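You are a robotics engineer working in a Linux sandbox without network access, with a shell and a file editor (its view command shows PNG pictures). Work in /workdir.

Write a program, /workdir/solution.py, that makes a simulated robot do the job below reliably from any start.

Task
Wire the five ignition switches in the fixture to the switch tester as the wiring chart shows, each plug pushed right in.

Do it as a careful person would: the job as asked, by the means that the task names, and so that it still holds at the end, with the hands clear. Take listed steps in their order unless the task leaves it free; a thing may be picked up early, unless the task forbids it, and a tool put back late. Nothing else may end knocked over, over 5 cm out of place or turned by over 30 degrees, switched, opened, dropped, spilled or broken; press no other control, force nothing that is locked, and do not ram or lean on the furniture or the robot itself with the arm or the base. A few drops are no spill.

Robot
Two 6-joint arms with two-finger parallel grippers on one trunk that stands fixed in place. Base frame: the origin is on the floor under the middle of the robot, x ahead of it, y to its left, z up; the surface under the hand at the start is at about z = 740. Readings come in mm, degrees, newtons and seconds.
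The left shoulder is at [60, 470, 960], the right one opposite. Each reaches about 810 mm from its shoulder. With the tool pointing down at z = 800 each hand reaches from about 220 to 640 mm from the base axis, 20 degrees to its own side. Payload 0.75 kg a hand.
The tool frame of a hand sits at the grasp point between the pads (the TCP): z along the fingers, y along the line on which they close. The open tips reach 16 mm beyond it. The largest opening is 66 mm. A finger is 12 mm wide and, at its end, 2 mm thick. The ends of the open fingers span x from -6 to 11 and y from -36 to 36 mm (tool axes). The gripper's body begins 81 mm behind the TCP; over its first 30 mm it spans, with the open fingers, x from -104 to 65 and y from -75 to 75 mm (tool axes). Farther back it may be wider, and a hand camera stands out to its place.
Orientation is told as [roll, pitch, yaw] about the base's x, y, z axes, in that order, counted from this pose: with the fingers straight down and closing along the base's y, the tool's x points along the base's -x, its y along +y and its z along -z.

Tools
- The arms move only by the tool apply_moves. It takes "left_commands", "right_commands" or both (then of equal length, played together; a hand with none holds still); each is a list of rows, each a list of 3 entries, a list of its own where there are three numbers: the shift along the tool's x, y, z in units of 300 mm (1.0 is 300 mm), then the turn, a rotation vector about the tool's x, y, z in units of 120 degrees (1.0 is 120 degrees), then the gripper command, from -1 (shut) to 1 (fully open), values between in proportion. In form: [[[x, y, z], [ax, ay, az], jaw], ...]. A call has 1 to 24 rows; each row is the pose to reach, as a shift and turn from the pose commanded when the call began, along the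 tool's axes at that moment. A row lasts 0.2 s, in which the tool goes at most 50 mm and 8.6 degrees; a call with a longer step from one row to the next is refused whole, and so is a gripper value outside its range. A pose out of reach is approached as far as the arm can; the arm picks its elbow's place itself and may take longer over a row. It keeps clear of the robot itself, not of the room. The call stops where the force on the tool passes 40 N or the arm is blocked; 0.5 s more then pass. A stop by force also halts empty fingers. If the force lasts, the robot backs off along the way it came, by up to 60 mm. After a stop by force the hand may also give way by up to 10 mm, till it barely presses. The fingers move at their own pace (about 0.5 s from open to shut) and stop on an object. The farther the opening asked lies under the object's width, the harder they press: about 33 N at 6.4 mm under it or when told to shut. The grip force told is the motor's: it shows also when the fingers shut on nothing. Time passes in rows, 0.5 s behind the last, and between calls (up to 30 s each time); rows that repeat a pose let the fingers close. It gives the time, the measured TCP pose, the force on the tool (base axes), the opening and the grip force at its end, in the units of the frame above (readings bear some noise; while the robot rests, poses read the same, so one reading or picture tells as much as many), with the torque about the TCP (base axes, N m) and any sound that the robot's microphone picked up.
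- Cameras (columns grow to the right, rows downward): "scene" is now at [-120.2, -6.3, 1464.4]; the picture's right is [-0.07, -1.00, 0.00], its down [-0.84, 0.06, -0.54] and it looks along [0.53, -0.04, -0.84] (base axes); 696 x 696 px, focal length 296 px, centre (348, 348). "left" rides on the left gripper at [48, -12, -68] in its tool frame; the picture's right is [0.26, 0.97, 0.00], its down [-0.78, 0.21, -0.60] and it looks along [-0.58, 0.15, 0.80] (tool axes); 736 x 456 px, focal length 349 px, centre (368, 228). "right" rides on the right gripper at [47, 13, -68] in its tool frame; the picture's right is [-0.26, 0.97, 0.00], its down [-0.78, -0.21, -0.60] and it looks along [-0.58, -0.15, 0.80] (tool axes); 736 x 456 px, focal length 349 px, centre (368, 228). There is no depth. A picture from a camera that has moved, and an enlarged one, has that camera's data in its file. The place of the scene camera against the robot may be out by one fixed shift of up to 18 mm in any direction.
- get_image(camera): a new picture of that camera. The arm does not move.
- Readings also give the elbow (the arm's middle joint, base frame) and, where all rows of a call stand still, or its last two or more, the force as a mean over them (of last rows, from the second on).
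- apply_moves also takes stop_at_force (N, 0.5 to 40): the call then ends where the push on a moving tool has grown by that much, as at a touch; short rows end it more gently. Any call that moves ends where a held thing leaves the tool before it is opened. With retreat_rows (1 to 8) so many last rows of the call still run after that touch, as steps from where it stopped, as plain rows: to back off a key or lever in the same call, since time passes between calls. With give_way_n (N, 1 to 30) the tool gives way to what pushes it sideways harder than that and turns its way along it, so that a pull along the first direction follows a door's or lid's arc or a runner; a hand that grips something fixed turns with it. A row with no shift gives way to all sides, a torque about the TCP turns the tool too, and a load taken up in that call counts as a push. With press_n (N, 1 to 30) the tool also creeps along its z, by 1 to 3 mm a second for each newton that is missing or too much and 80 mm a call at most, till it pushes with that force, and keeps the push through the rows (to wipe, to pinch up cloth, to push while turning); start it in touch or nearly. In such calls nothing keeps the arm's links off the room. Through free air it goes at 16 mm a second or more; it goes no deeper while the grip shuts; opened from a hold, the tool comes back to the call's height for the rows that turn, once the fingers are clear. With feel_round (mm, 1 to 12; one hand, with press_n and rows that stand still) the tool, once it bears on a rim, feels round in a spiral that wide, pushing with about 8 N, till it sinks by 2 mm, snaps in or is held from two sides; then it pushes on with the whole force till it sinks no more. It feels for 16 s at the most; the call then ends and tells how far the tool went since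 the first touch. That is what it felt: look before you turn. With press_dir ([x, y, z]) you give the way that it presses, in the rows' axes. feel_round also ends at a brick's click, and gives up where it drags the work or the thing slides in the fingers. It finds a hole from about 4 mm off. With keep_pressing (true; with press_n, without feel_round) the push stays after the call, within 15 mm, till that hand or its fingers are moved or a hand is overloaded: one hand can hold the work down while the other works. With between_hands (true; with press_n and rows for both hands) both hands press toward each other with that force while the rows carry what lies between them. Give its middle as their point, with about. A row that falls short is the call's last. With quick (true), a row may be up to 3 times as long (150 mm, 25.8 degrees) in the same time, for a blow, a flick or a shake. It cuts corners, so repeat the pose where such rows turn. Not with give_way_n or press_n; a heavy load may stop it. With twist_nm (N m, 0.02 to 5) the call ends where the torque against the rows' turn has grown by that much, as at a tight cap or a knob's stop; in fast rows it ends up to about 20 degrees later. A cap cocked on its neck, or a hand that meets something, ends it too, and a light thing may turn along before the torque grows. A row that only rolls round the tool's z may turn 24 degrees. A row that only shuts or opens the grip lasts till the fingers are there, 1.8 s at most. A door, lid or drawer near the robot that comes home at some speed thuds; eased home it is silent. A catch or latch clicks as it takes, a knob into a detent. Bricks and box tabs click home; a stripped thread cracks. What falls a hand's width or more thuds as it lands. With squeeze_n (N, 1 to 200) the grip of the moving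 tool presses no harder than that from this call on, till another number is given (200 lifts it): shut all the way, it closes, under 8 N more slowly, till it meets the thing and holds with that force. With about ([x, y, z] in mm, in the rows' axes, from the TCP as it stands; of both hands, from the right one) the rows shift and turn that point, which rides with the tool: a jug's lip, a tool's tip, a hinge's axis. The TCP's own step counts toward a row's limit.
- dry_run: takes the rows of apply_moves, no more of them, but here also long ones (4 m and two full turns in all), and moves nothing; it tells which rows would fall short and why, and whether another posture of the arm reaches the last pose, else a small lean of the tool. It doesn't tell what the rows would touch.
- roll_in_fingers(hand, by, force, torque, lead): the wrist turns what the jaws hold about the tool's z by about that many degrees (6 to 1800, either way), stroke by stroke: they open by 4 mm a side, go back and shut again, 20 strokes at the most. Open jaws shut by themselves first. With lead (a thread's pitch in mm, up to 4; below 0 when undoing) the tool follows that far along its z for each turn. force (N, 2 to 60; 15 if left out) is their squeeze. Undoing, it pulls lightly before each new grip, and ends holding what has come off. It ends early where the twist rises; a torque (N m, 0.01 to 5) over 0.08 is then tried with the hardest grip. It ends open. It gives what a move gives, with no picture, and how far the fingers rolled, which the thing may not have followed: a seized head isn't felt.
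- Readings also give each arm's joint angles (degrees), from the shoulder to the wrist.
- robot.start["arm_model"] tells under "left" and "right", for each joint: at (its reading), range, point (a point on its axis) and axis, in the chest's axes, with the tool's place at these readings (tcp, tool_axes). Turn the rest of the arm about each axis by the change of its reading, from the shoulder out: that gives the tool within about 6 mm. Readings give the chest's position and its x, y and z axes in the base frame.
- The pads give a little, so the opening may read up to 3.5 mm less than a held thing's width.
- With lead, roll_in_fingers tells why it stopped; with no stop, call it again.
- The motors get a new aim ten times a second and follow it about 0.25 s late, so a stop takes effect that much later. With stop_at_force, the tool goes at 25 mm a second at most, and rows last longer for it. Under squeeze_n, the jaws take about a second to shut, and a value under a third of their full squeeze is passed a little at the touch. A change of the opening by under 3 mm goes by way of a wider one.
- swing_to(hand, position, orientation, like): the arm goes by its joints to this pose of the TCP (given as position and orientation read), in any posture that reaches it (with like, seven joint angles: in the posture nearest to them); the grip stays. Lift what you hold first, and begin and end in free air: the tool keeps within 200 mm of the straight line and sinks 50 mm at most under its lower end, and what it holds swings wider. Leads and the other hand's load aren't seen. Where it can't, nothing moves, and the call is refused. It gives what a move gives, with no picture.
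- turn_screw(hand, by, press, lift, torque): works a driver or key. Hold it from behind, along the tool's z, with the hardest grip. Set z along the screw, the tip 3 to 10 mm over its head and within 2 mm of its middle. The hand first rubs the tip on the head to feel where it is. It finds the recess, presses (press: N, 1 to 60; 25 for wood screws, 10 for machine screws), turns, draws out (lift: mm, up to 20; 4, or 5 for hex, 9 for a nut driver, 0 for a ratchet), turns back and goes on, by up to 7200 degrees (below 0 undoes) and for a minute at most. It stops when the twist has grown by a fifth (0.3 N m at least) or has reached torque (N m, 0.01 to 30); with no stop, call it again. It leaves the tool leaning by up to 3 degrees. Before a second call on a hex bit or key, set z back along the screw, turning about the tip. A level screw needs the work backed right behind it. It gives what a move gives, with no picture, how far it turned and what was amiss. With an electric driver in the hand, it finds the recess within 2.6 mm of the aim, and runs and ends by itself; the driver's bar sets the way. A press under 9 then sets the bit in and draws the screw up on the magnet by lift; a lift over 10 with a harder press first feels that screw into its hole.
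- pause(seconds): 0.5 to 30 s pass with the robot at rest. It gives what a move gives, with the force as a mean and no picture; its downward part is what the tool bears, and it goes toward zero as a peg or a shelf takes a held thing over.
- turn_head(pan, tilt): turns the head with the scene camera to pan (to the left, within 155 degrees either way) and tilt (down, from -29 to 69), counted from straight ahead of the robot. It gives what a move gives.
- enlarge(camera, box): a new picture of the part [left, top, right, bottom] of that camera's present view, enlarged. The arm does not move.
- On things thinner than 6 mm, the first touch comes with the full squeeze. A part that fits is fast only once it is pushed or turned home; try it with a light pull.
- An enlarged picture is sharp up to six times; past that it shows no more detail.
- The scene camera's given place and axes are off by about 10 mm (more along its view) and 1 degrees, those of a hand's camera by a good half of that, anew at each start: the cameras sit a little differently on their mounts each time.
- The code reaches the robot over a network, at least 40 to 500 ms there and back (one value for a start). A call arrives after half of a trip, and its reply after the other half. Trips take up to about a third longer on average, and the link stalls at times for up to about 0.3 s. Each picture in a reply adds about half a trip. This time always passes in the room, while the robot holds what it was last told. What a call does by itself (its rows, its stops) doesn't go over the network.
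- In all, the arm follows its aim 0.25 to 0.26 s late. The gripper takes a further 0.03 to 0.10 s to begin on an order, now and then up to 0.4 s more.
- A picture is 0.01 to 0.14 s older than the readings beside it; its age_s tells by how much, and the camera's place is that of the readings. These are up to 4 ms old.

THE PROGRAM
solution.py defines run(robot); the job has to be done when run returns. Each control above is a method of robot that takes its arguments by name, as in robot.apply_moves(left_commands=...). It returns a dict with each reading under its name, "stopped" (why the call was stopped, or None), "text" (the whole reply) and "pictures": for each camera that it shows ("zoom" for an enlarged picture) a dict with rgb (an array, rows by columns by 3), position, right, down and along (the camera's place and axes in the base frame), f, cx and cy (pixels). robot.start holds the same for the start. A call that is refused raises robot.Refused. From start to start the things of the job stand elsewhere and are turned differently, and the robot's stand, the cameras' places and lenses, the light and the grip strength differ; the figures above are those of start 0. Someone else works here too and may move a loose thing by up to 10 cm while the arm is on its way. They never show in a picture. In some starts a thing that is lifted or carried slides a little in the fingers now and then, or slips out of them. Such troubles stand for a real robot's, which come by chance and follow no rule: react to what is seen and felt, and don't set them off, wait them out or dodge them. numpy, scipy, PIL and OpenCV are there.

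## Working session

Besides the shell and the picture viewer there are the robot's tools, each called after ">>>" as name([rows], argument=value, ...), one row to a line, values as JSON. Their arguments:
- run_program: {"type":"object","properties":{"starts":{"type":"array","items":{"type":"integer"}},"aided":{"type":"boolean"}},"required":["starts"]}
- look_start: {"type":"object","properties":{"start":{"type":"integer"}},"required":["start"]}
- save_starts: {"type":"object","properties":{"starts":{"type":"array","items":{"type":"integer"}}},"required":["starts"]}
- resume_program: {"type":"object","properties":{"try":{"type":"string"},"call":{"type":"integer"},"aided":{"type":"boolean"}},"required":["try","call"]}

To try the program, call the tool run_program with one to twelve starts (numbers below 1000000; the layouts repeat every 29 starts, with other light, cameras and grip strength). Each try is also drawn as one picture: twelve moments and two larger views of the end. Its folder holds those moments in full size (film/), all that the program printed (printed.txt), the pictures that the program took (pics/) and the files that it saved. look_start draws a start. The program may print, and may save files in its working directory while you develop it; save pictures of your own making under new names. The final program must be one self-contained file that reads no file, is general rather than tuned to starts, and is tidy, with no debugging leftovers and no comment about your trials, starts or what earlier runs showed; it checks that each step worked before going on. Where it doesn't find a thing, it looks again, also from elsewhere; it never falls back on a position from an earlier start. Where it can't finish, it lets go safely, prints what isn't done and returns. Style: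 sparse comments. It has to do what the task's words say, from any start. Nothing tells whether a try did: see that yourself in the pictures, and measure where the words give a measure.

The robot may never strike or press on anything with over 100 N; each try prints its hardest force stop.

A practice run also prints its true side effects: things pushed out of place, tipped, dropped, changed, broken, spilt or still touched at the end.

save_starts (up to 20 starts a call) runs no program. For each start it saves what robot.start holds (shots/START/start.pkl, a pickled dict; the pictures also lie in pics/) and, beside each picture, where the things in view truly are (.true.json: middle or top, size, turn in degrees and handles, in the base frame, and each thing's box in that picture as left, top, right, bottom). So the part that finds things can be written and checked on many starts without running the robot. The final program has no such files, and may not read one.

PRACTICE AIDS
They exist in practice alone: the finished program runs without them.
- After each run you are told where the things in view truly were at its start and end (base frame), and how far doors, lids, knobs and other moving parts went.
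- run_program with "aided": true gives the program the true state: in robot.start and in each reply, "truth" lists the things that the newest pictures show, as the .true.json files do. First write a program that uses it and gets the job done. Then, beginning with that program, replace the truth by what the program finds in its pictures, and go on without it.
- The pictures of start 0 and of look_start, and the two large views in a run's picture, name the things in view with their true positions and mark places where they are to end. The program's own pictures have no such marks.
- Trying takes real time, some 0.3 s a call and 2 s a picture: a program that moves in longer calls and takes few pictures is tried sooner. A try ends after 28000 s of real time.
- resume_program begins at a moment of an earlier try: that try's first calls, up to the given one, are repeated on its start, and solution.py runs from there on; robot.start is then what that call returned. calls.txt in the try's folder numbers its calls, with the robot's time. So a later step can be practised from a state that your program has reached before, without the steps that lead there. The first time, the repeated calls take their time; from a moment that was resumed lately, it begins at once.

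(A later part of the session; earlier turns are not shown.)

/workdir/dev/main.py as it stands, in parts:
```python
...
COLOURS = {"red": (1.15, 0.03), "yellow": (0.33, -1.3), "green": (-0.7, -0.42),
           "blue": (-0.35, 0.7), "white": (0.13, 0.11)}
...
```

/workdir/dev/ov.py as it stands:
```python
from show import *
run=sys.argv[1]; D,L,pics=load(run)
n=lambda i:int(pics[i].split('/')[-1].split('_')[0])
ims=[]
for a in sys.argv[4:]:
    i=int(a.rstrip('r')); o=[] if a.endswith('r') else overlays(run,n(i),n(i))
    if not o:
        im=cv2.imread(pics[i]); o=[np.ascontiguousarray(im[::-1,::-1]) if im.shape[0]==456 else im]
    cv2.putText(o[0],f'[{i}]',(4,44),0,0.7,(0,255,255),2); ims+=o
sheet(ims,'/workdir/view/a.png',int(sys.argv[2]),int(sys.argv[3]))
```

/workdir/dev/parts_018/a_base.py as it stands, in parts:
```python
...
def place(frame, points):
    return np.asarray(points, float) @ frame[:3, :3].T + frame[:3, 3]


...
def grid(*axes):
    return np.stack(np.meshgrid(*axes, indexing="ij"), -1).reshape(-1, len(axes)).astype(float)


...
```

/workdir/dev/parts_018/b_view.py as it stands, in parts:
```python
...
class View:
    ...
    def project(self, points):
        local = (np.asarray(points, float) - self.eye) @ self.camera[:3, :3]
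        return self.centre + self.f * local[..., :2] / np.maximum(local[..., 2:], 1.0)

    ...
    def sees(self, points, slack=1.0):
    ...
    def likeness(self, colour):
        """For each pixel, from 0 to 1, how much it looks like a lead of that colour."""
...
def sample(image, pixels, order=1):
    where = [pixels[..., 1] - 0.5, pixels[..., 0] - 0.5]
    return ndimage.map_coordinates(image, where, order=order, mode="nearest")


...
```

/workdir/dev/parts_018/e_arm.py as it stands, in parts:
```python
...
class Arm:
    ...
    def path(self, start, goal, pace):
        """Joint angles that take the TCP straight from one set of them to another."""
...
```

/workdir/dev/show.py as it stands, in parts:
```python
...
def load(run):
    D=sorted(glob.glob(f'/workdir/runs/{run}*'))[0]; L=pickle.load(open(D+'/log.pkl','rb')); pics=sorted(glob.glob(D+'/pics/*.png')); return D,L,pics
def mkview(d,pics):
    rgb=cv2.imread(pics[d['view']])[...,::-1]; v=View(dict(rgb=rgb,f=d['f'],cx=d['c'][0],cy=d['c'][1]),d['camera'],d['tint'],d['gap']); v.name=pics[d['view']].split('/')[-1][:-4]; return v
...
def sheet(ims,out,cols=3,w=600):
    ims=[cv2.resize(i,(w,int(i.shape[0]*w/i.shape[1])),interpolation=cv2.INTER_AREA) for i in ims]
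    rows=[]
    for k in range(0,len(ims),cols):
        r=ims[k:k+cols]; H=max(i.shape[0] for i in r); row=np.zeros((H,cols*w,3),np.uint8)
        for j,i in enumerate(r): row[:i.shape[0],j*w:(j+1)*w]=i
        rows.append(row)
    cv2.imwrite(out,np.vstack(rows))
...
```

View /workdir/view/a.png

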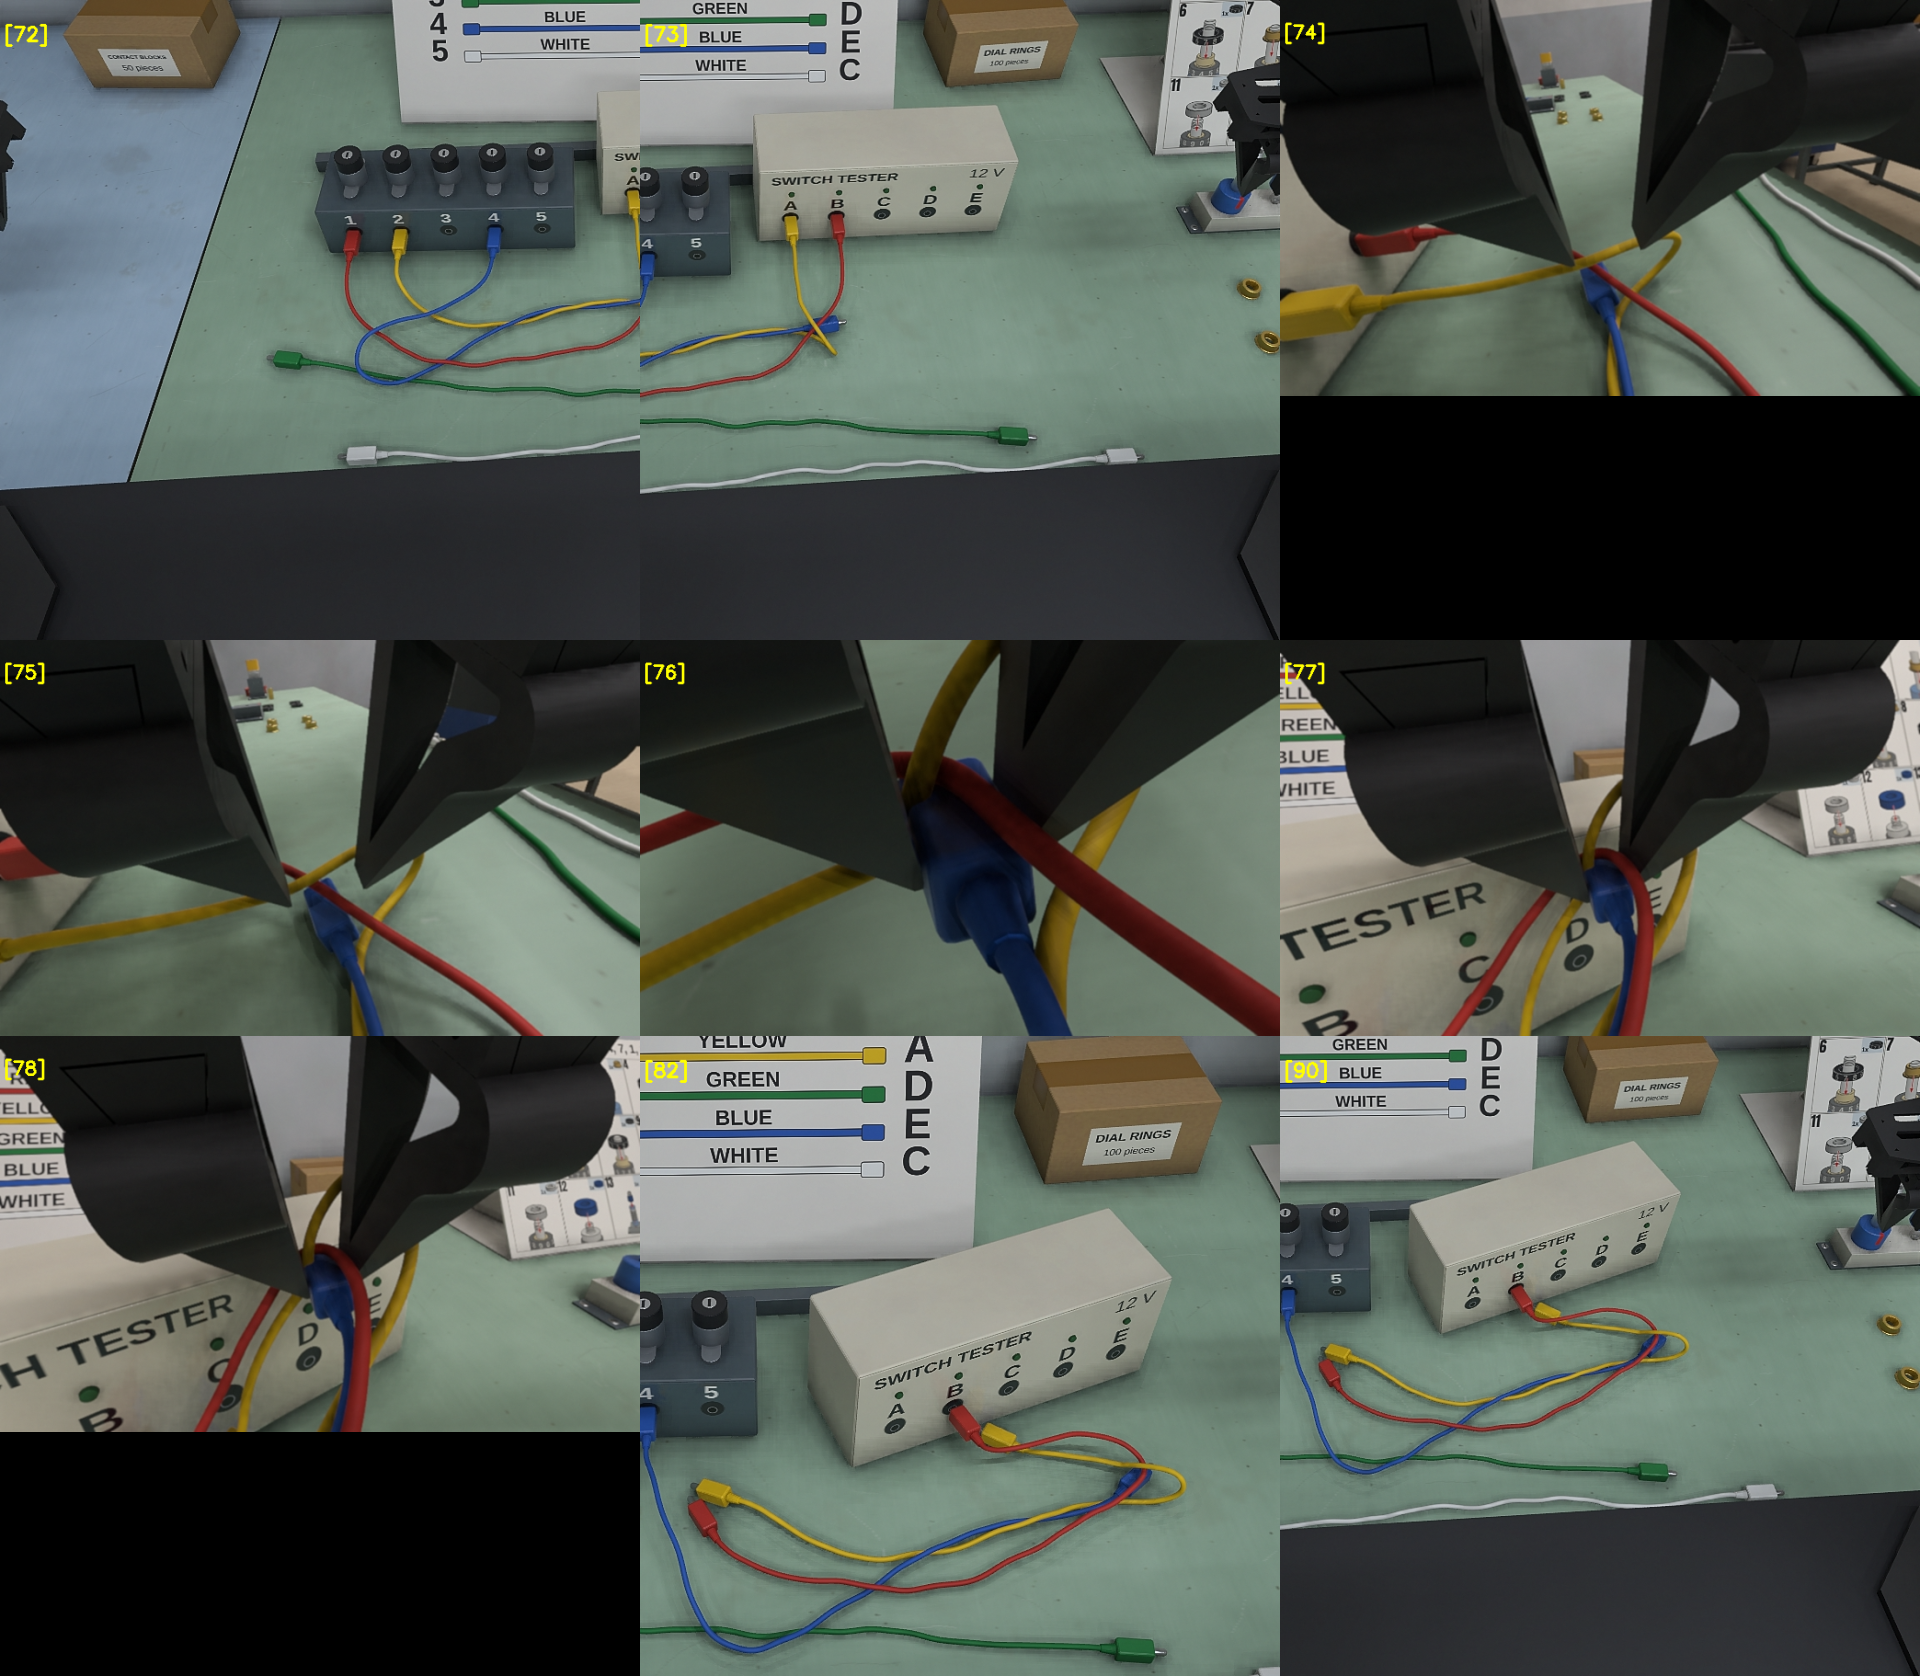

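```bash
cd /workdir && grep -nE "^\[[0-9]+\] (red|yellow|green|blue|white) [01]" runs/019_start37/log.txt | cut -c1-100; grep -nE "^\[[0-9]+\] (red|yellow|green|blue|white) [01]" runs/017_start8/log.txt | cut -c1-100 | head -14; cat dev/show.py | head -60
```

```text
3:[18] red 1 [ 403.2 -381.   746.4] -84
22:[28] red 0 [350.  208.9 746.4] 76
43:[38] yellow 1 [ 361.6 -412.9  746.4] -100
66:[48] yellow 0 [361.2 112.9 746.4] 128
89:[58] blue 0 [461.8 392.2 746.4] 40
131:[73] blue 1 [ 381.1 -112.5  746.4] -84
164:[90] blue 1 [ 383.8 -305.2  746.4] 124
178:[103] blue 1 [ 389.8 -311.2  746.4] -44
227:[123] red 0 [ 362.  -168.   746.4] 20
253:[133] yellow 1 [ 341.8 -120.8  746.4] 76
277:[143] yellow 0 [356.8 -75.8 746.4] 80
292:[149] yellow 0 [325.2  28.5 746.4] 88
316:[159] green 0 [331.2 269.2 746.4] 76
343:[169] green 1 [ 248.8 -267.8  746.4] -92
375:[179] white 0 [228.5 186.4 746.4] 88
412:[196] white 1 [ 213.1 -375.4  746.4] -92
5:[25] red 1 [ 398.8 -382.9  746.4] -88
26:[42] red 0 [352.6 211.5 746.4] 76
50:[59] yellow 1 [ 359.  -414.4  746.4] -100
78:[78] yellow 0 [363.1 114.8 746.4] 128
107:[95] blue 0 [463.6 390.4 746.4] 40
134:[112] blue 1 [457.2  60.8 746.4] -8
147:[123] blue 1 [456.9  59.6 746.4] -8
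160:[134] blue 1 [458.4  60.8 746.4] -4
172:[145] blue 1 [333.9 102.8 746.4] 132
186:[157] green 0 [334.2 269.6 746.4] 76
217:[174] green 1 [ 249.5 -254.6  746.4] -88
248:[191] white 0 [231.5 186.4 746.4] 88
279:[201] white 1 [457.2  16.9 746.4] 0
293:[205] white 1 [457.2  17.6 746.4] -4
import sys,pickle,glob,cv2,numpy as np
import main as M
from main import *
def load(run):
    D=sorted(glob.glob(f'/workdir/runs/{run}*'))[0]; L=pickle.load(open(D+'/log.pkl','rb')); pics=sorted(glob.glob(D+'/pics/*.png')); return D,L,pics
def mkview(d,pics):
    rgb=cv2.imread(pics[d['view']])[...,::-1]; v=View(dict(rgb=rgb,f=d['f'],cx=d['c'][0],cy=d['c'][1]),d['camera'],d['tint'],d['gap']); v.name=pics[d['view']].split('/')[-1][:-4]; return v
def mkpanel(d):
    p=Panel(d['panel'].get('frame')); p.__dict__.update({k:v for k,v in d['panel'].items() if k!='frame'}); return p
def canvas(v,gamma=0.8): return np.ascontiguousarray((255*(v.rgb[...,::-1]/255)**gamma).astype(np.uint8))
def dots(im,v,P,col,r=0):
    for u in v.project(P).reshape(-1,2):
        if np.all(np.abs(u)<5000): cv2.circle(im,(int(u[0]),int(u[1])),r,col,-1)
def drawplug(im,v,fr,col=(255,0,255),r=1):
    P=plug_outline(place(inv(fr),v.eye),1.0)[0]; dots(im,v,place(fr,P),col,r); dots(im,v,place(fr,[[23,0,0]]),(0,255,255),r+1)
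def fin(im,v,txt=''):
    if v.gap is not None or im.shape[0]==456: im=np.ascontiguousarray(im[::-1,::-1])
    cv2.putText(im,v.name+' '+txt,(4,18),0,0.6,(255,0,255),2); return im
def sheet(ims,out,cols=3,w=600):
    ims=[cv2.resize(i,(w,int(i.shape[0]*w/i.shape[1])),interpolation=cv2.INTER_AREA) for i in ims]
    rows=[]
    for k in range(0,len(ims),cols):
        r=ims[k:k+cols]; H=max(i.shape[0] for i in r); row=np.zeros((H,cols*w,3),np.uint8)
        for j,i in enumerate(r): row[:i.shape[0],j*w:(j+1)*w]=i
        rows.append(row)
    cv2.imwrite(out,np.vstack(rows))
def overlays(run,lo=0,hi=9999,kinds=('fit_plug','fit','plugs_on_bench')):
    D,L,pics=load(run); ims={}
    for name,a,k,r,t in L:
        if name not in kinds: continue
        d=a[1] if name=='fit' else a[0]
        if d['view'] is None or not lo<=int(pics[d['view']].split('/')[-1].split('_')[0])<=hi: continue
        if d['view'] not in ims: v=mkview(d,pics); ims[d['view']]=[canvas(v),v,'']
        e=ims[d['view']]; im,v=e[:2]
        if name=='fit_plug': drawplug(im,v,r[0]); e[2]+=f' P{r[1]:.0f}'
        if name=='fit': dots(im,v,place(r[0],r[1]),(0,0,255)); e[2]+=f' S{len(r[1])}'
        if name=='plugs_on_bench':
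            for sc,fr in r:
                u=v.project(place(fr,[[0,0,0],[35,0,0]])).astype(int); cv2.arrowedLine(im,tuple(u[0]),tuple(u[1]),(255,0,255),1); cv2.putText(im,f'{a[1][0]}{sc:.2f}',tuple(u[0]+[-10,-12]),0,0.5,(0,0,0),1)
    return [fin(*e) for e in ims.values()]
def truth(start):
    import json
    T=json.load(open(f'/workdir/shots/{start%29}/pics/000_scene.true.json'))['things']
    out={}
    for x in T:
        if x['name'] in ('switch fixture','switch tester'):
            h=(x['yaw']+180)%180-90; R=turn(h*Z); out[x['name'].split()[1]]=pose(np.r_[x['centre'][:2],780]-45*R[:,0],R)
    out['plugs']={c:[np.array(x['centre']) for x in T if x['name']==c+' plug'] for c in COLOURS}
    return out
def reading(r,side): return pose(r[side+'_position'],Rotation.from_euler('xyz',r[side+'_orientation'],degrees=True).as_matrix()@DOWN)
def scatter(sets,title='',size=(300,300)):
    im=np.full((size[1],size[0],3),255,np.uint8); A=np.concatenate([np.c_[x,y] for x,y in sets]); lo,hi=A.min(0),A.max(0); lo=lo-0.05*(hi-lo); hi=hi+0.05*(hi-lo)
    px=lambda p:(int((p[0]-lo[0])/(hi[0]-lo[0])*size[0]),int(size[1]-(p[1]-lo[1])/(hi[1]-lo[1])*size[1]))
    cv2.line(im,px([0,lo[1]]),px([0,hi[1]]),(200,200,200)); cv2.line(im,px([lo[0],0]),px([hi[0],0]),(200,200,200))
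    for (x,y),c in zip(sets,[(200,0,0),(0,0,200),(0,140,0),(0,0,0),(160,0,160),(0,160,160)]*9):
        for p in zip(x,y): cv2.circle(im,px(p),1,c,-1)
    cv2.putText(im,title,(3,12),0,0.42,(0,0,0)); cv2.putText(im,f'x {lo[0]:.2f}..{hi[0]:.2f} y {lo[1]:.2f}..{hi[1]:.2f}',(3,size[1]-4),0,0.42,(0,0,0)); cv2.rectangle(im,(0,0),size,(0,0,0)); return im
if __name__=='__main__':
    a=sys.argv; ims=overlays(a[1],int(a[2]),int(a[3]),*([a[6].split(',')] if len(a)>6 else []))
    sheet(ims,'/workdir/view/a.png',int(a[4]) if len(a)>4 else 3,int(a[5]) if len(a)>5 else 600); print(len(ims))
```

```bash
cd /workdir && cat dev/parts/b_view.py dev/parts/c_plug.py | cut -c1-160; sed -n 1,90p dev/parts/a_base.py
```

```text
# ---------------------------------------------------------------- pictures

def camera_pose(picture):
    axes = np.array([picture[key] for key in ("right", "down", "along")]).T
    return pose(picture["position"], Rotation.from_matrix(axes).as_matrix())


def log_chroma(rgb):
    logs = np.log(cv2.GaussianBlur(rgb, (0, 0), 0.8) + 4)
    return logs[..., [0, 2]] - logs[..., [1]]


def bench_tint(picture):
    """The colour of the green bench top in a picture, which serves as white balance."""
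    view = View(picture, camera_pose(picture), None)
    points = grid(np.arange(240, 640, 4), np.arange(-380, 381, 4), [TABLE])
    columns, rows = view.project(points[view.sees(points)]).astype(int).T
    chroma = log_chroma(view.rgb)[rows, columns][view.rgb[rows, columns, 1] > 70]
    return np.median(chroma[(chroma.sum(1) < -0.12) & (np.abs(chroma).max(1) < 0.3)], 0)


class View:
    """A picture with its camera's pose: in the room, or in the tool frame for a hand camera."""

    def __init__(self, picture, camera, tint, gap=None):
        self.rgb = picture["rgb"].astype(np.float32)
        self.grey = self.rgb.mean(2)
        self.f, self.centre = picture["f"], np.array([picture["cx"], picture["cy"]])
        self.camera, self.tint, self.gap = camera, tint, gap
        self.held = None
        self.maps = {}

    @property
    def eye(self):
        return self.camera[:3, 3]

    def project(self, points):
        local = (np.asarray(points, float) - self.eye) @ self.camera[:3, :3]
        return self.centre + self.f * local[..., :2] / np.maximum(local[..., 2:], 1.0)

    def on_level(self, pixels, height):
        flat = (np.asarray(pixels, float) - self.centre) / self.f
        rays = np.concatenate([flat, np.ones_like(flat[..., :1])], -1) @ self.camera[:3, :3].T
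        return self.eye + rays * (height - self.eye[2]) / rays[..., 2:]

    def scale(self, point):
        """Pixels per mm at a point."""
        return self.f / max((point - self.eye) @ self.camera[:3, 2], 1.0)

    def sees(self, points, slack=1.0):
        pixels = self.project(points)
        seen = np.all((pixels > 3) & (pixels < np.array(self.grey.shape[::-1]) - 3), -1)
        if self.gap is not None:
            rays = points - self.eye
            reach = np.minimum(norm(rays, axis=-1, keepdims=True) - 1.5, 125)
            rays = unit(rays) * reach
            for part in np.linspace(0.15, 1, 44):
                seen &= ~in_fingers(self.eye + rays * part, self.gap, slack)
                if self.held is not None and part > 0.4:
                    seen &= ~in_plug(place(inv(self.held), self.eye + rays * part), slack)
        return seen

    def likeness(self, colour):
        """For each pixel, from 0 to 1, how much it looks like a lead of that colour."""
        if colour not in self.maps:
            chroma = log_chroma(self.rgb) - self.tint.astype(np.float32)
            wanted = np.array(COLOURS[colour], np.float32)
            if colour == "white":
                like = ramp(norm(chroma - wanted, axis=2), 0.12, 0.05) * ramp(self.grey, 50, 75)
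            else:
                along = chroma @ unit(wanted)
                across = np.abs(chroma @ unit(wanted[::-1] * np.float32([1, -1])))
                like = (ramp(along / norm(wanted), 0.3, 0.55) * ramp(across - 0.3 * along, 0.1, 0)
                        * ramp(self.rgb.max(2), 15, 30))
            self.maps[colour] = like.astype(np.float32)
        return self.maps[colour]

    def clutter(self, colour):
        """The same for the coloured leads other than that one."""
        return np.max([self.likeness(other) for other in COLOURS if other not in (colour, "white")], 0)


def sample(image, pixels, order=1):
    where = [pixels[..., 1] - 0.5, pixels[..., 0] - 0.5]
    return ndimage.map_coordinates(image, where, order=order, mode="nearest")


def peaks(response, offsets):
    """The place and the height of each row's peak; a peak at a row's end has no height."""
    rows = np.arange(len(response))
    best = response.argmax(1)
    inner = np.clip(best, 1, response.shape[1] - 2)
    a, b, c = (response[rows, inner + k] for k in (-1, 0, 1))
    fraction = np.clip(0.5 * (a - c) / np.minimum(a - 2 * b + c, -1e-9), -0.5, 0.5)
    return offsets[inner] + fraction * (offsets[1] - offsets[0]), np.where(best == inner, b, 0.0)


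def fit_edges(view, start, prior, spread, measure, widths, pivot=np.zeros(3)):
    """Moves a model till its edges lie on those of the picture.

    measure(pose, width) gives model points, the edge pixels found for them, their normals and
    their tolerances in pixels. Returns the pose and which of the last points agree with it.
    """
    def posed(x):
        return prior @ pose(pivot + x[:3], turn(x[3:])) @ pose(-pivot)

    offset = pose(-pivot) @ inv(prior) @ start @ pose(pivot)
    x = np.r_[offset[:3, 3], angles(offset[:3, :3])]
    stiffness = 1 / np.square(np.asarray(spread, float))
    for width in widths:
        points, pixels, normals, tolerance = measure(posed(x), width)

        def misfit(x):
            return ((view.project(place(posed(x), points)) - pixels) * normals).sum(1) / tolerance

        for _ in range(6):
            error = misfit(x)
            slope = np.array([(misfit(x + step) - error) / 0.01 for step in np.eye(6) * 0.01]).T
            weighted = slope.T / (1 + (error / max(1.0, 2.5 * width)) ** 2)
            x = x - np.linalg.solve(weighted @ slope + np.diag(stiffness), weighted @ error + stiffness * x)
    return posed(x), points[np.abs(misfit(x)) < 2]


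def image_normals(view, points, along, outward):
    """Unit normals, in the picture, of edges that run along given ways through given points."""
    pixels = view.project(points)
    normals = unit(view.project(points + 0.01 * along) - pixels)[:, ::-1] * [1, -1]
    side = ((view.project(points + 0.01 * outward) - pixels) * normals).sum(1)
    return pixels, normals * np.sign(side)[:, None]


def find_fingers(view, gap):
    """Where the open fingers seem to be in the tool frame, or None."""
    points, along, outward = [], [], []
    for side in (-1, 1):
        front, back = np.array([[-1.38, side * (gap / 2 - 0.1), 15.85], [8.34, side * (gap / 2 - 0.1), 15.85]])
        for start, run in ((front, [-10.8, side * 3.0, -30]), (front, back - front),
                           (back + side * 2.47 * Y, [3.6, side * 7.74, -18])):
            for part in np.linspace(0.12, 0.88, 12):
                points.append(start + part * np.array(run))
                along.append(run)
                outward.append(points[-1] - [3, side * (gap / 2 + 1.5), 6])
    points, along, outward = map(np.array, (points, along, outward))
    bright = cv2.GaussianBlur(view.rgb.max(2), (0, 0), 0.6) + 30

    steps = np.arange(-14, 14.1)
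    shifts = grid(steps, steps, steps[::2]) @ view.camera[:3, :3].T
    normals = 3 * image_normals(view, points, along, outward)[1]
    pixels = view.project(points + shifts[:, None])
    soft = np.log(cv2.GaussianBlur(bright, (0, 0), 1.5))
    contrast = np.minimum(sample(soft, pixels + normals, 0) - sample(soft, pixels - normals, 0), 0.6)

    def measure(frame, width):
        pixels, normals = image_normals(view, place(frame, points), along, outward)
        offsets = np.linspace(-1, 1, 49) * (width * 4 + 2)
        profile = sample(bright, pixels[:, None] + offsets[:, None] * normals[:, None])
        step = offsets[1] - offsets[0]
        found, height = peaks(ndimage.gaussian_filter1d(profile, 0.8 / step, order=1, mode="nearest"), offsets)
        good = height / step > 4
        return points[good], (pixels + found[:, None] * normals)[good], normals[good], 0.4

    frame, agree = fit_edges(view, pose(shifts[contrast.mean(1).argmax()]), np.eye(4), [5] * 3 + [0.3] * 3,
                             measure, (2, 1, 0.4), view.eye)
    both = min((agree[:, 1] > 0).sum(), (agree[:, 1] < 0).sum())
    return frame if both >= 24 else None


# ---------------------------------------------------------------- plugs

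CELL = 1.5
CELLS = grid(np.arange(170, 680, CELL), np.arange(-660, 660, CELL), [LYING]).reshape(340, 880, 3)
CORNERS = grid((-1, 1), (-1, 1), (-1, 1)) * (BODY - ROUNDING)


def sleeve_radius(x):
    return np.interp(x, (-23.01, -23, -13), (2.35, 2.65, 3.9))


def in_plug(points, slack):
    x, radial = points[..., 0], norm(points[..., 1:], axis=-1)
    body = norm((np.abs(points) - BODY + ROUNDING).clip(0), axis=-1) < ROUNDING + slack
    return (body | ((x < 0) & (x > -45) & (radial < sleeve_radius(x) + slack))
            | ((x > 0) & (x < PIN_TIP + slack) & (radial < 2.9 + slack)))


def spread_out(count):
    return (np.arange(round(count)) + 0.5) / max(round(count), 1)


def plug_outline(eye, spacing):
    """Points, tangents and outward normals of a plug's coloured outline, seen from eye (plug frame)."""
    ahead = unit(-eye)
    right = unit(np.cross(ahead, [0.3, 0.9, 0.1]))
    rays = CORNERS - eye
    flat = np.c_[rays @ right, rays @ np.cross(ahead, right)] / (rays @ ahead)[:, None]
    hull = cv2.convexHull(flat.astype(np.float32) * 1000, returnPoints=False).ravel()
    starts, ends = CORNERS[hull], CORNERS[np.roll(hull, 1)]
    normals = unit(np.cross(starts - eye, ends - eye))
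    normals *= np.sign((normals * starts).sum(1, keepdims=True))
    points, along, outward = [], [], []
    for a, b, normal, following in zip(starts, ends, normals, np.roll(normals, 1, 0)):
        for part in spread_out(norm(np.cross(b - a, ahead)) / spacing):
            points.append(a + part * (b - a) + ROUNDING * normal)
            along.append(unit(b - a))
            outward.append(normal)
        for part in spread_out(ROUNDING * norm(following - normal) / spacing):
            outward.append(unit(normal + part * (following - normal)))
            points.append(b + ROUNDING * outward[-1])
            along.append(np.cross(outward[-1], ahead))
    for side in (-1, 1):
        normal = side * unit(np.cross(X, eye))
        for x in np.arange(-21.5, -13.5, spacing):
            points.append(x * X + sleeve_radius(x) * normal)
            along.append(unit(X + 0.125 * normal))
            outward.append(normal)
    points, along, outward = map(np.array, (points, along, outward))
    beside = points + 1.0 * outward
    rays = beside[:, None] + np.arange(-30, 30.0)[:, None] * unit(beside - eye)[:, None]
    rays[..., 0] = np.where(rays[..., 0] > BODY[0] + 1, 99, rays[..., 0])
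    free = ~in_plug(rays, 0.0).any(1)
    return points[free], along[free], outward[free]


def search_plug(view, colour, frames, shifts):
    """The best of the given poses and shifts for a plug of that colour, and its score."""
    like = view.likeness(colour)
    covered = np.maximum(like, 0.5 * view.clutter(colour))
    best = (-1.0, frames[0])
    for frame in frames:
        edge, _, outward = plug_outline(place(inv(frame), view.eye), 2.0)
        tail = grid(np.arange(-29, -13, 3), [0], [0])
        inside = place(frame, np.r_[edge - 1.8 * outward, grid((-8, 0, 8), (-3, 3), [0]), tail, tail])
        outside = place(frame, np.r_[edge + 2.0 * outward])
        if view.gap is not None and len(shifts) < 400:
            inside, outside = (p[view.sees(p)] for p in (inside, outside))
        if min(len(inside), len(outside)) < 8:
            continue
        score = (sample(covered, view.project(inside + shifts[:, None]), 0).mean(1)
                 - sample(like, view.project(outside + shifts[:, None]), 0).mean(1))
        if score.max() > best[0]:
            best = (score.max(), shifted(frame, shifts[score.argmax()]))
    return best


def fit_plug(view, colour, start, prior, spread, widths=(2.0, 1.2, 0.7, 0.4), pivot=np.zeros(3)):
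    """The plug's pose from its outline, and how many mm of that outline were found."""
    like, clutter = view.likeness(colour), view.clutter(colour)
    logs = np.log(view.rgb + 25)
    scale = view.scale(start[:3, 3])
    spacing = 0.5

    def measure(frame, width):
        points, along, outward = plug_outline(place(inv(frame), view.eye), spacing)
        seen = view.sees(place(frame, points), 0.8)
        points, along, outward = points[seen], along[seen], outward[seen]
        pixels, normals = image_normals(view, place(frame, points), along @ frame[:3, :3].T, outward @ frame[:3, :3].T)
        offsets = np.arange(-(width * scale + 3), width * scale + 3, 0.5)
        ways = normals[:, None]
        line = pixels[:, None] + offsets[:, None] * ways
        change = norm([ndimage.gaussian_filter1d(sample(logs[..., k], line), 2, order=1, mode="nearest")
                       for k in range(3)], axis=0)
        # The sides mirror their surroundings, so the colour may begin some way inside their lower edges.
        near = max(2, 0.5 * scale)
        far = np.where((np.abs(along[:, 0]) > 0.999) & (points[:, 2] < 0), max(2, 2.5 * scale), near)
        inside = np.maximum(sample(like, line - near * ways), sample(like, line - far[:, None, None] * ways))
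        inside *= 1 - sample(clutter, line - near * ways)
        outside = sample(like, line + max(2.5, 0.6 * scale) * ways)
        found, height = peaks(change * inside * (1 - 0.8 * outside), offsets)
        good = height > 0.008
        return points[good], (pixels + found[:, None] * normals)[good], normals[good], max(0.12 * scale, 0.4)

    frame, agree = fit_edges(view, start, prior, spread, measure, widths, pivot)
    return frame, len(agree) * spacing


def plugs_on_bench(view, colour, like):
    """All that looks like a lying plug in a view of the room, as (score, pose). The map is over CELLS."""
    thick = ndimage.gaussian_filter(like, 3.5)
    blobs = (thick == ndimage.maximum_filter(thick, 11)) & (thick > 0.4) & (ndimage.uniform_filter(like, 31) < 0.6)
    shifts = grid(np.arange(-9, 9.1, 1.5), np.arange(-9, 9.1, 1.5), [0])
    found = []
    for centre in CELLS[blobs][np.argsort(-thick[blobs])[:10]]:
        score, frame = search_plug(view, colour, [pose(centre, turn(a * Z)) for a in range(0, 360, 20)], shifts)
        frames = [frame @ pose(rotation=turn(a * Z) @ turn(roll * X)) for a in range(-12, 13, 4) for roll in (0, 45)]
        score, frame = search_plug(view, colour, frames, shifts / 4)
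        found.append((score, pose(frame[:3, 3], turn(heading(frame) * Z))))
    return found
"""Wires the five switches to the tester as the chart shows, one plug at a time."""
import heapq
import itertools
import sys  #DEBUG

import cv2
import numpy as np
from numpy.linalg import inv, norm
from scipy import ndimage
from scipy.optimize import least_squares, linear_sum_assignment
from scipy.spatial.transform import Rotation

TABLE = 740.0
X, Y, Z = np.eye(3)
DOWN = np.diag([-1.0, 1.0, -1.0])

# Plug frame: origin in the middle of the body, x toward the pin, z up.
BODY = np.array([13.0, 6.4, 6.4])
ROUNDING = 2.0
PIN_TIP = 23.0
LYING = TABLE + BODY[2]

# Panel frame: origin at the middle socket, x into the box, y to the left, z up.
SOCKET_Z = 780.0
SOCKETS = np.array([[0.0, y, 0.0] for y in (100, 50, 0, -50, -100)])
RING, DISC, DISC_OFFSET = 3.6, 8.97, np.array([0.26, 0.0, 1.9])

# log(red/green) and log(blue/green), relative to the bench top.
COLOURS = {"red": (1.15, 0.03), "yellow": (0.33, -1.3), "green": (-0.7, -0.42),
           "blue": (-0.35, 0.7), "white": (0.13, 0.11)}


class Trouble(Exception):
    """A step did not work out and has to be tried afresh."""


# ---------------------------------------------------------------- geometry

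def turn(degrees):
    return cv2.Rodrigues(np.radians(np.array(degrees, float)))[0]


def angles(rotation):
    return Rotation.from_matrix(rotation).as_rotvec(degrees=True)


def pose(point=(0, 0, 0), rotation=np.eye(3)):
    result = np.eye(4)
    result[:3, :3], result[:3, 3] = rotation, point
    return result


def place(frame, points):
    return np.asarray(points, float) @ frame[:3, :3].T + frame[:3, 3]


def shifted(frame, shift):
    return pose(shift) @ frame


def angle_between(first, second):
    return norm(angles(first[:3, :3].T @ second[:3, :3]))


def heading(frame):
    return np.degrees(np.arctan2(frame[1, 0], frame[0, 0]))


def unit(vectors):
    return vectors / np.maximum(norm(vectors, axis=-1, keepdims=True), 1e-9)


def ramp(value, low, high):
    return np.clip((value - low) / (high - low), 0, 1)


def grid(*axes):
    return np.stack(np.meshgrid(*axes, indexing="ij"), -1).reshape(-1, len(axes)).astype(float)


def in_fingers(points, gap, slack):
    """Tells which points of the tool frame lie in a finger: its tapered end or its round base."""
    x, up = points[..., 0], 16 - points[..., 2]
    side = np.abs(points[..., 1]) - gap / 2
    end = ((up > -slack) & (side < 2.5 + 0.43 * np.clip(up, 0, 48) + slack)
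           & (x > -1.4 - 0.36 * up - slack) & (x < 8.3 + 0.2 * up + slack))
    base = (np.hypot(x - 17, np.minimum(up - 62, 0)) < 8 + slack) & (side < 24 + slack)
    return (end | base) & (side > 0.1 * np.clip(up, 0, 50))
```

```bash
cd /workdir && python3 dev/ov.py 019_start37 4 480 17r 18r 37r 38r 47r 48r 57r 58r
```

```text
(no output)
```

View /workdir/view/a.png

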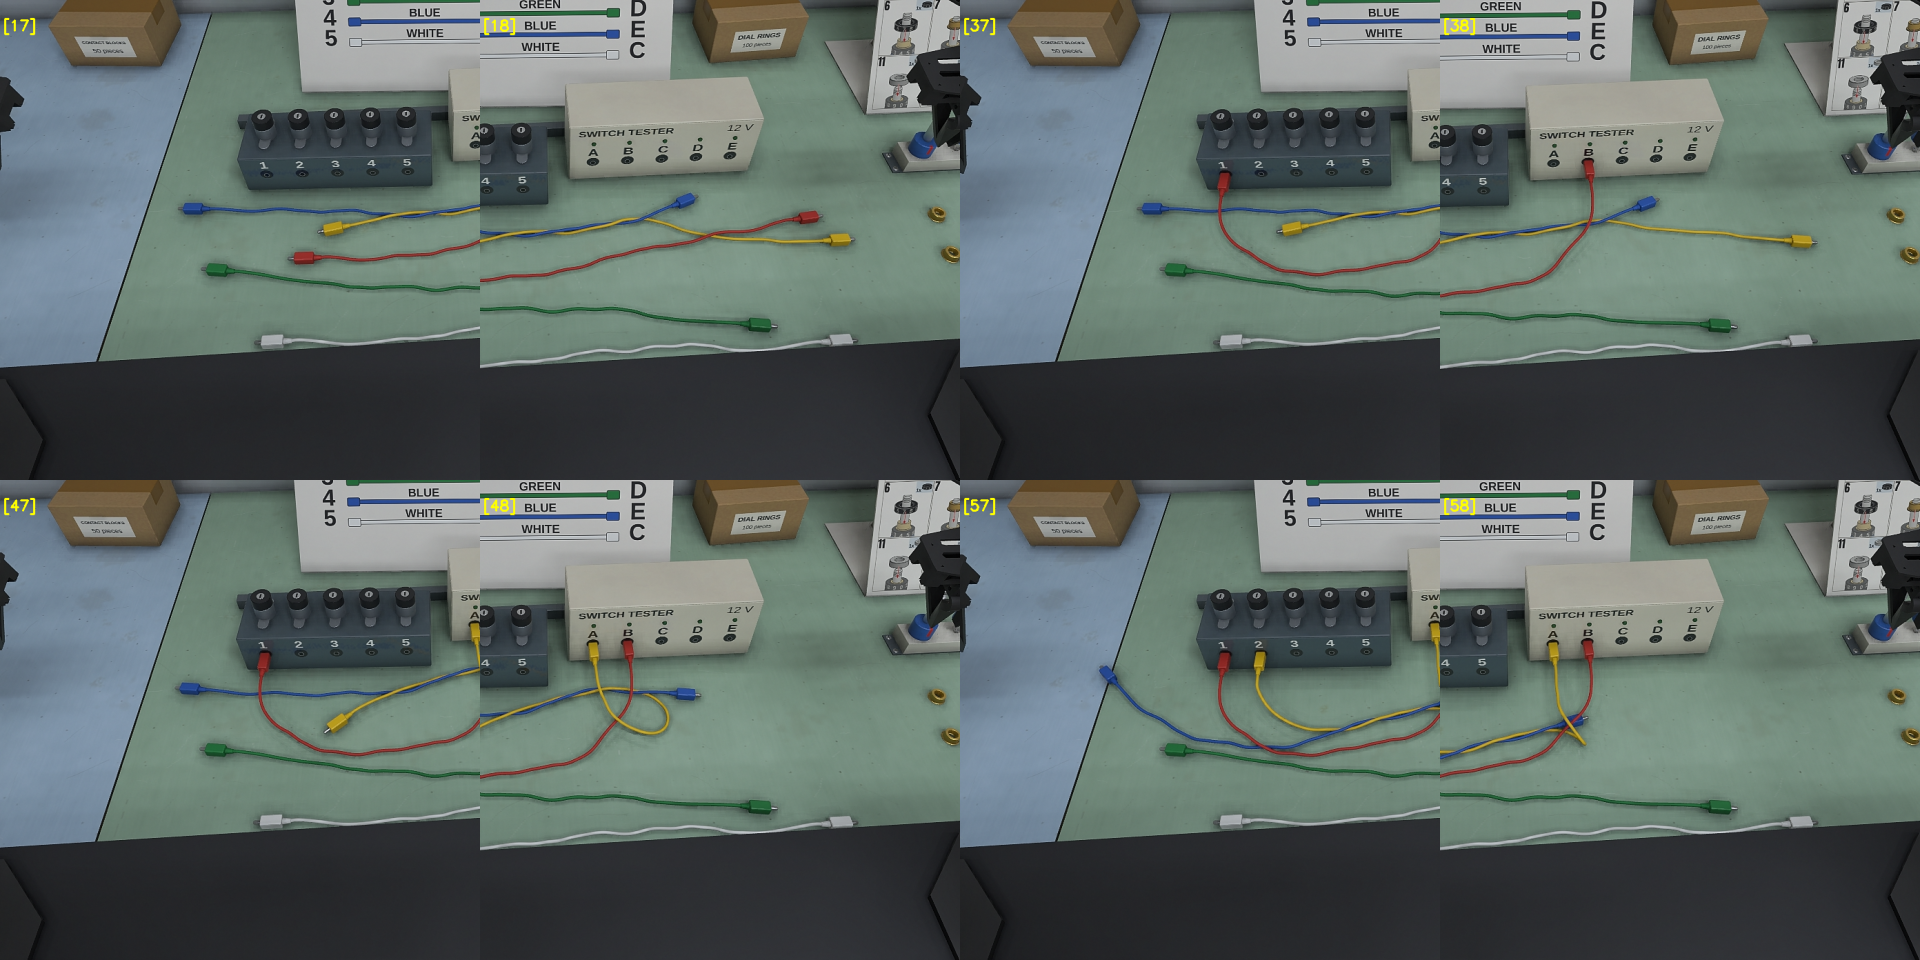

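```bash
cd /workdir/dev && cat > hk1.py <<'EOF'
from show import *
import os
rows=[]
for D in sorted(glob.glob('/workdir/runs/01[4-9]*')):
    if not os.path.exists(D+'/log.pkl'): continue
    run=D.split('/')[-1]
    L=pickle.load(open(D+'/log.pkl','rb')); pics=sorted(glob.glob(D+'/pics/*.png'))
    best={}
    for name,a,k,r,t in L:
        if name=='fit_plug' and a[0]['view'] is not None and abs(a[4][1]-0.15)<1e-6:
            i=a[0]['view']
            if i not in best or r[1]>best[i][2][1]: best[i]=(a[0],a[1],r)
    for i,(d,colour,r) in best.items():
        v=mkview(d,pics); fr=r[0]
        top=place(fr,grid(np.arange(-13,13.1,1),np.arange(-4,4.1,1),[6.4]))
        top=top[v.sees(top)]
        if len(top)<5: rows.append((run,i,colour,r[1],0,{c:0 for c in COLOURS})); continue
        px=v.project(top)
        rows.append((run,i,colour,r[1],len(top),{c:float((sample(v.likeness(c),px)>0.5).mean()) for c in COLOURS}))
pickle.dump(rows,open('hk1.pkl','wb'))
print(len(rows))
f=lambda r:max(x for c,x in r[5].items() if c!=r[2])
for r in sorted(rows,key=f,reverse=True)[:30]: print(r[0],r[1],r[2],r[3],r[4],{c:round(x,2) for c,x in r[5].items() if x>0.005})
EOF
time python3 hk1.py
```

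```text
851
017_start21 53 red 14.5 243 {'red': 0.34, 'yellow': 0.52}
019_start37 108 blue 41.0 243 {'red': 0.41, 'blue': 0.5, 'white': 0.02}
019_start37 106 blue 35.0 243 {'red': 0.41, 'blue': 0.28, 'white': 0.01}
017_start8 236 blue 33.5 243 {'red': 0.36, 'blue': 0.38}
019_start37 76 blue 27.0 243 {'red': 0.29, 'yellow': 0.12, 'blue': 0.09}
017_start21 65 red 49.0 243 {'red': 0.89, 'blue': 0.05}
017_start10 107 white 31.5 243 {'green': 0.05, 'white': 0.7}
019_start26 39 blue 51.5 243 {'blue': 0.93, 'white': 0.05}
016_start28 74 blue 53.0 243 {'blue': 0.93, 'white': 0.04}
017_start21 118 green 48.0 243 {'green': 0.93, 'white': 0.04}
014_start1 33 blue 52.5 243 {'blue': 0.93, 'white': 0.04}
015_start28 83 blue 49.5 243 {'blue': 0.93, 'white': 0.04}
015_start3 53 blue 50.0 243 {'blue': 0.93, 'white': 0.04}
015_start7 76 blue 47.5 243 {'blue': 0.93, 'white': 0.04}
016_start5 58 blue 48.5 243 {'blue': 0.93, 'white': 0.04}
017_start17 115 green 43.0 243 {'green': 0.93, 'white': 0.04}
017_start27 80 blue 43.0 243 {'blue': 0.89, 'white': 0.04}
019_start40 53 blue 49.5 243 {'blue': 0.93, 'white': 0.04}
019_start40 76 green 49.5 243 {'green': 0.92, 'blue': 0.04, 'white': 0.03}
014_start12 100 blue 47.5 243 {'blue': 0.93, 'white': 0.03}
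015_start11 57 blue 48.5 243 {'blue': 0.9, 'white': 0.03}
015_start23 55 blue 51.0 243 {'blue': 0.93, 'white': 0.03}
015_start28 85 blue 47.0 243 {'blue': 0.93, 'white': 0.03}
015_start3 140 yellow 56.5 243 {'yellow': 0.93, 'green': 0.03}
016_start5 76 green 53.5 243 {'green': 0.93, 'white': 0.03}
017_start27 38 yellow 47.5 243 {'yellow': 0.93, 'white': 0.03}
019_start26 102 green 44.5 243 {'green': 0.93, 'white': 0.03}
019_start31 33 blue 50.5 243 {'blue': 0.93, 'white': 0.03}
019_start33 54 blue 51.5 243 {'blue': 0.93, 'white': 0.03}
014_start1 119 green 47.5 243 {'green': 0.89, 'blue': 0.03}
real	3m32.637s
user	3m19.049s
sys	0m1.299s
```

```bash
cd /workdir/dev && python3 - <<'EOF'
from show import *
ims=[]
for run,i in (('017_start21',53),('017_start21',52),('019_start37',106),('019_start37',108),('017_start8',236),('017_start21',65),('017_start10',107),('019_start26',39)):
    D,L,pics=load(run); im=np.ascontiguousarray(cv2.imread(pics[i])[::-1,::-1]); cv2.putText(im,f'{run} {i}',(4,24),0,0.8,(0,255,255),2); ims.append(im)
sheet(ims,'/workdir/view/a.png',4,470)
EOF
grep -nE "^\[(5[0-9]|6[0-9])\]" ../runs/017_start21/log.txt | grep -vE "depth|face|aim|push" | cut -c1-130; grep -nE "^\[(10[0-9]|11[0-9])\]|!!" ../runs/019_start37/log.txt | grep -vE "depth|face|aim" | cut -c1-130
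```

```text
71:[50] red 0 [430.6 169.5 746.4] 60
72:[51]   lying 0.91 57 [-0.4  0.4 -0.2] [-2.3 -2.1  2.3]
73:[52]   lying 0.98 54 [-1.1 -1.   0.4] [-2.6  4.6 -3.7]
74:[52]   grasp 13.9 5 0 -42 12 6 1 err [-1.  -1.  -1.4] [-3.7  3.   3.2]
75:[52]   down 26.9 err [-0.3 -1.6  0.4] [ 0.4 -2.6  3.4]
76:[53]   held 14 [-1.7 -0.2 -0.1] [-0.4 17.4  0.3] gap 12.0
77:[53]   because the red plug was not seen in the fingers
78:[53]   put down [370.   90.  747.9] 70
79:[53] TROUBLE the red plug was not seen in the fingers
85:[55] PRESS [('yellow', 0)]
86:[56]   sight True [-33.8   3.7  70.7] -> [-33.8   4.3  70.2]
87:[57]   sight True [-5.9 -0.7 20.9] -> [-5.7 -0.1 21. ]
88:[58]   held 59 [ 0.2 -0.1  2.9] [-0.6 -0.6  1. ] gap 12.1
100:[62] red 0 [374.  103.1 746.4] 32
101:[63]   lying 0.99 68 [ 3.5  1.7 -3.8] [-0.  -4.4  1.2]
102:[64]   lying 1.00 66 [-0.7 -0.7  1.1] [ 0.1  0.1 -0. ]
103:[64]   grasp 0.0 33 0 0 0 0 1 err [ 0.8  1.  -2.2] [-3.7  6.4  2.9]
104:[64]   down 15.3 err [ 1.7 -2.3  3. ] [-0.7  2.8  9.2]
105:[65]   held 49 [-4.1  0.  -0.1] [ 0.1  4.1 -0.1] gap 11.6
106:[66]   sight True [-34.   -0.5  78.6] -> [-33.8   0.2  78. ]
107:[67]   held 48 [-4.6 -0.1  0.3] [-0.4  4.9 -0.1] gap 11.6
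108:[67]   because the red plug lies badly in the fingers
109:[67]   put down [370.  210.  747.9] 45
110:[67] TROUBLE the red plug lies badly in the fingers
137:   !! call 210 t 362.4 None ['heard: pop, pop, pop']
176:[103]   missing {'red': 0, 'yellow': 0, 'green': 0, 'blue': 1, 'white': 0}
177:[103]   weak blue 0.58 [ 389.8 -311.2  746.4]
178:[103] blue 1 [ 389.8 -311.2  746.4] -44
179:[104]   lying 0.61 45 [-2.2  1.5 -3. ] [-1.1  0.9 -8.8]
180:[105]   lying 0.69 41 [ 0.2 -0.3 -0. ] [ 4.  -3.3 -0.5]
181:[105]   grasp 0.0 27 0 0 0 0 1 err [-0.9  2.3  0.9] [-3.9 -2.   5.7]
182:[105]   down 16.5 err [0.2 3.1 3. ] [-4.1 -0.1 14.8]
183:[106]   held 35 [ 0.3 -0.1 -0.8] [ 0.5  3.7 -0.9] gap 12.0
184:[107]   sight True [-35.6   5.3  74.3] -> [-34.9   5.7  74.4]
185:[108]   held 41 [ 0.3 -0.1 -0.8] [ 0.5  4.  -1.2] gap 12.0
186:[109]   sight True [-22.2  -3.   -3.6] -> [-22.5  -3.7  -3.3]
188:[109]   enter [-8.7 -1.6 -1.8] [-9.9 -2.6  5.6]
189:[109]   push 5 [-7.9 -1.3 -1.4] [-9.2 -1.4  6.8] []
190:[109]   push 9 [-4.9 -0.9 -0.9] [-8.4 -0.9  2.8] []
191:[109]   push 13 [-2.9 -0.9 -0.7] [-13.3  -4.5   5.4] []
192:[109]   push 17 [-0.7 -1.1 -0.7] [-15.   -5.7   1.8] ['heard: snap']
193:[109]   more 20 [-0.4 -1.3 -0.9] [-25.1  -9.    7. ] ['heard: snap']
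199:[111] PRESS [('red', 1), ('blue', 1)]
200:[112]   sight True [-35.8  -4.   70.1] -> [-35.8  -4.1  69.9]
201:[113]   sight True [-3.2 -1.5 22.7] -> [-3.3 -1.6 22.7]
202:[114]   held 50 [-1.1 -0.   0.8] [0.6 2.  0.8] gap 11.8
203:[114]   push 5 [-0.6  0.4 -0.1] [-6.7  0.6  4.5] []
204:[114]   push 9 [-0.4  0.4 -0.2] [-13.4  -3.6   8.5] []
205:[114]   push 13 [-0.4  0.5 -0.3] [-19.6  -9.7   7.8] []
206:[114]   push 17 [ 0.3  0.6 -0. ] [-18.   -6.4   5.5] []
207:[114]   more 20 [ 0.4  0.6 -0.1] [-24.2 -11.9   6.9] []
213:[116] PRESS [('blue', 1)]
214:[117]   sight True [-36.6  -0.5  70.8] -> [-36.2  -0.3  70.9]
215:[118]   sight True [-3.4 -0.3 23.5] -> [-3.6 -0.6 23.7]
216:[119]   held 44 [ 1.4 -0.1 -1.1] [ 0.2 -3.5 -1.1] gap 12.0
217:[119]   push 5 [-0.5 -0.1 -0.1] [-12.8  -6.5   6.3] []
218:[119]   push 9 [-0.1 -0.3 -0.1] [-15.6  -5.    7. ] []
219:[119]   push 13 [ 0.1 -0.6 -0.3] [-20.2  -5.8   9. ] []
220:[119]   push 17 [ 0.2 -0.6 -0.3] [-23.3  -7.5   9.7] []
221:[119]   more 20 [ 0.3 -0.6 -0.4] [-27.   -7.9  10.8] []
```

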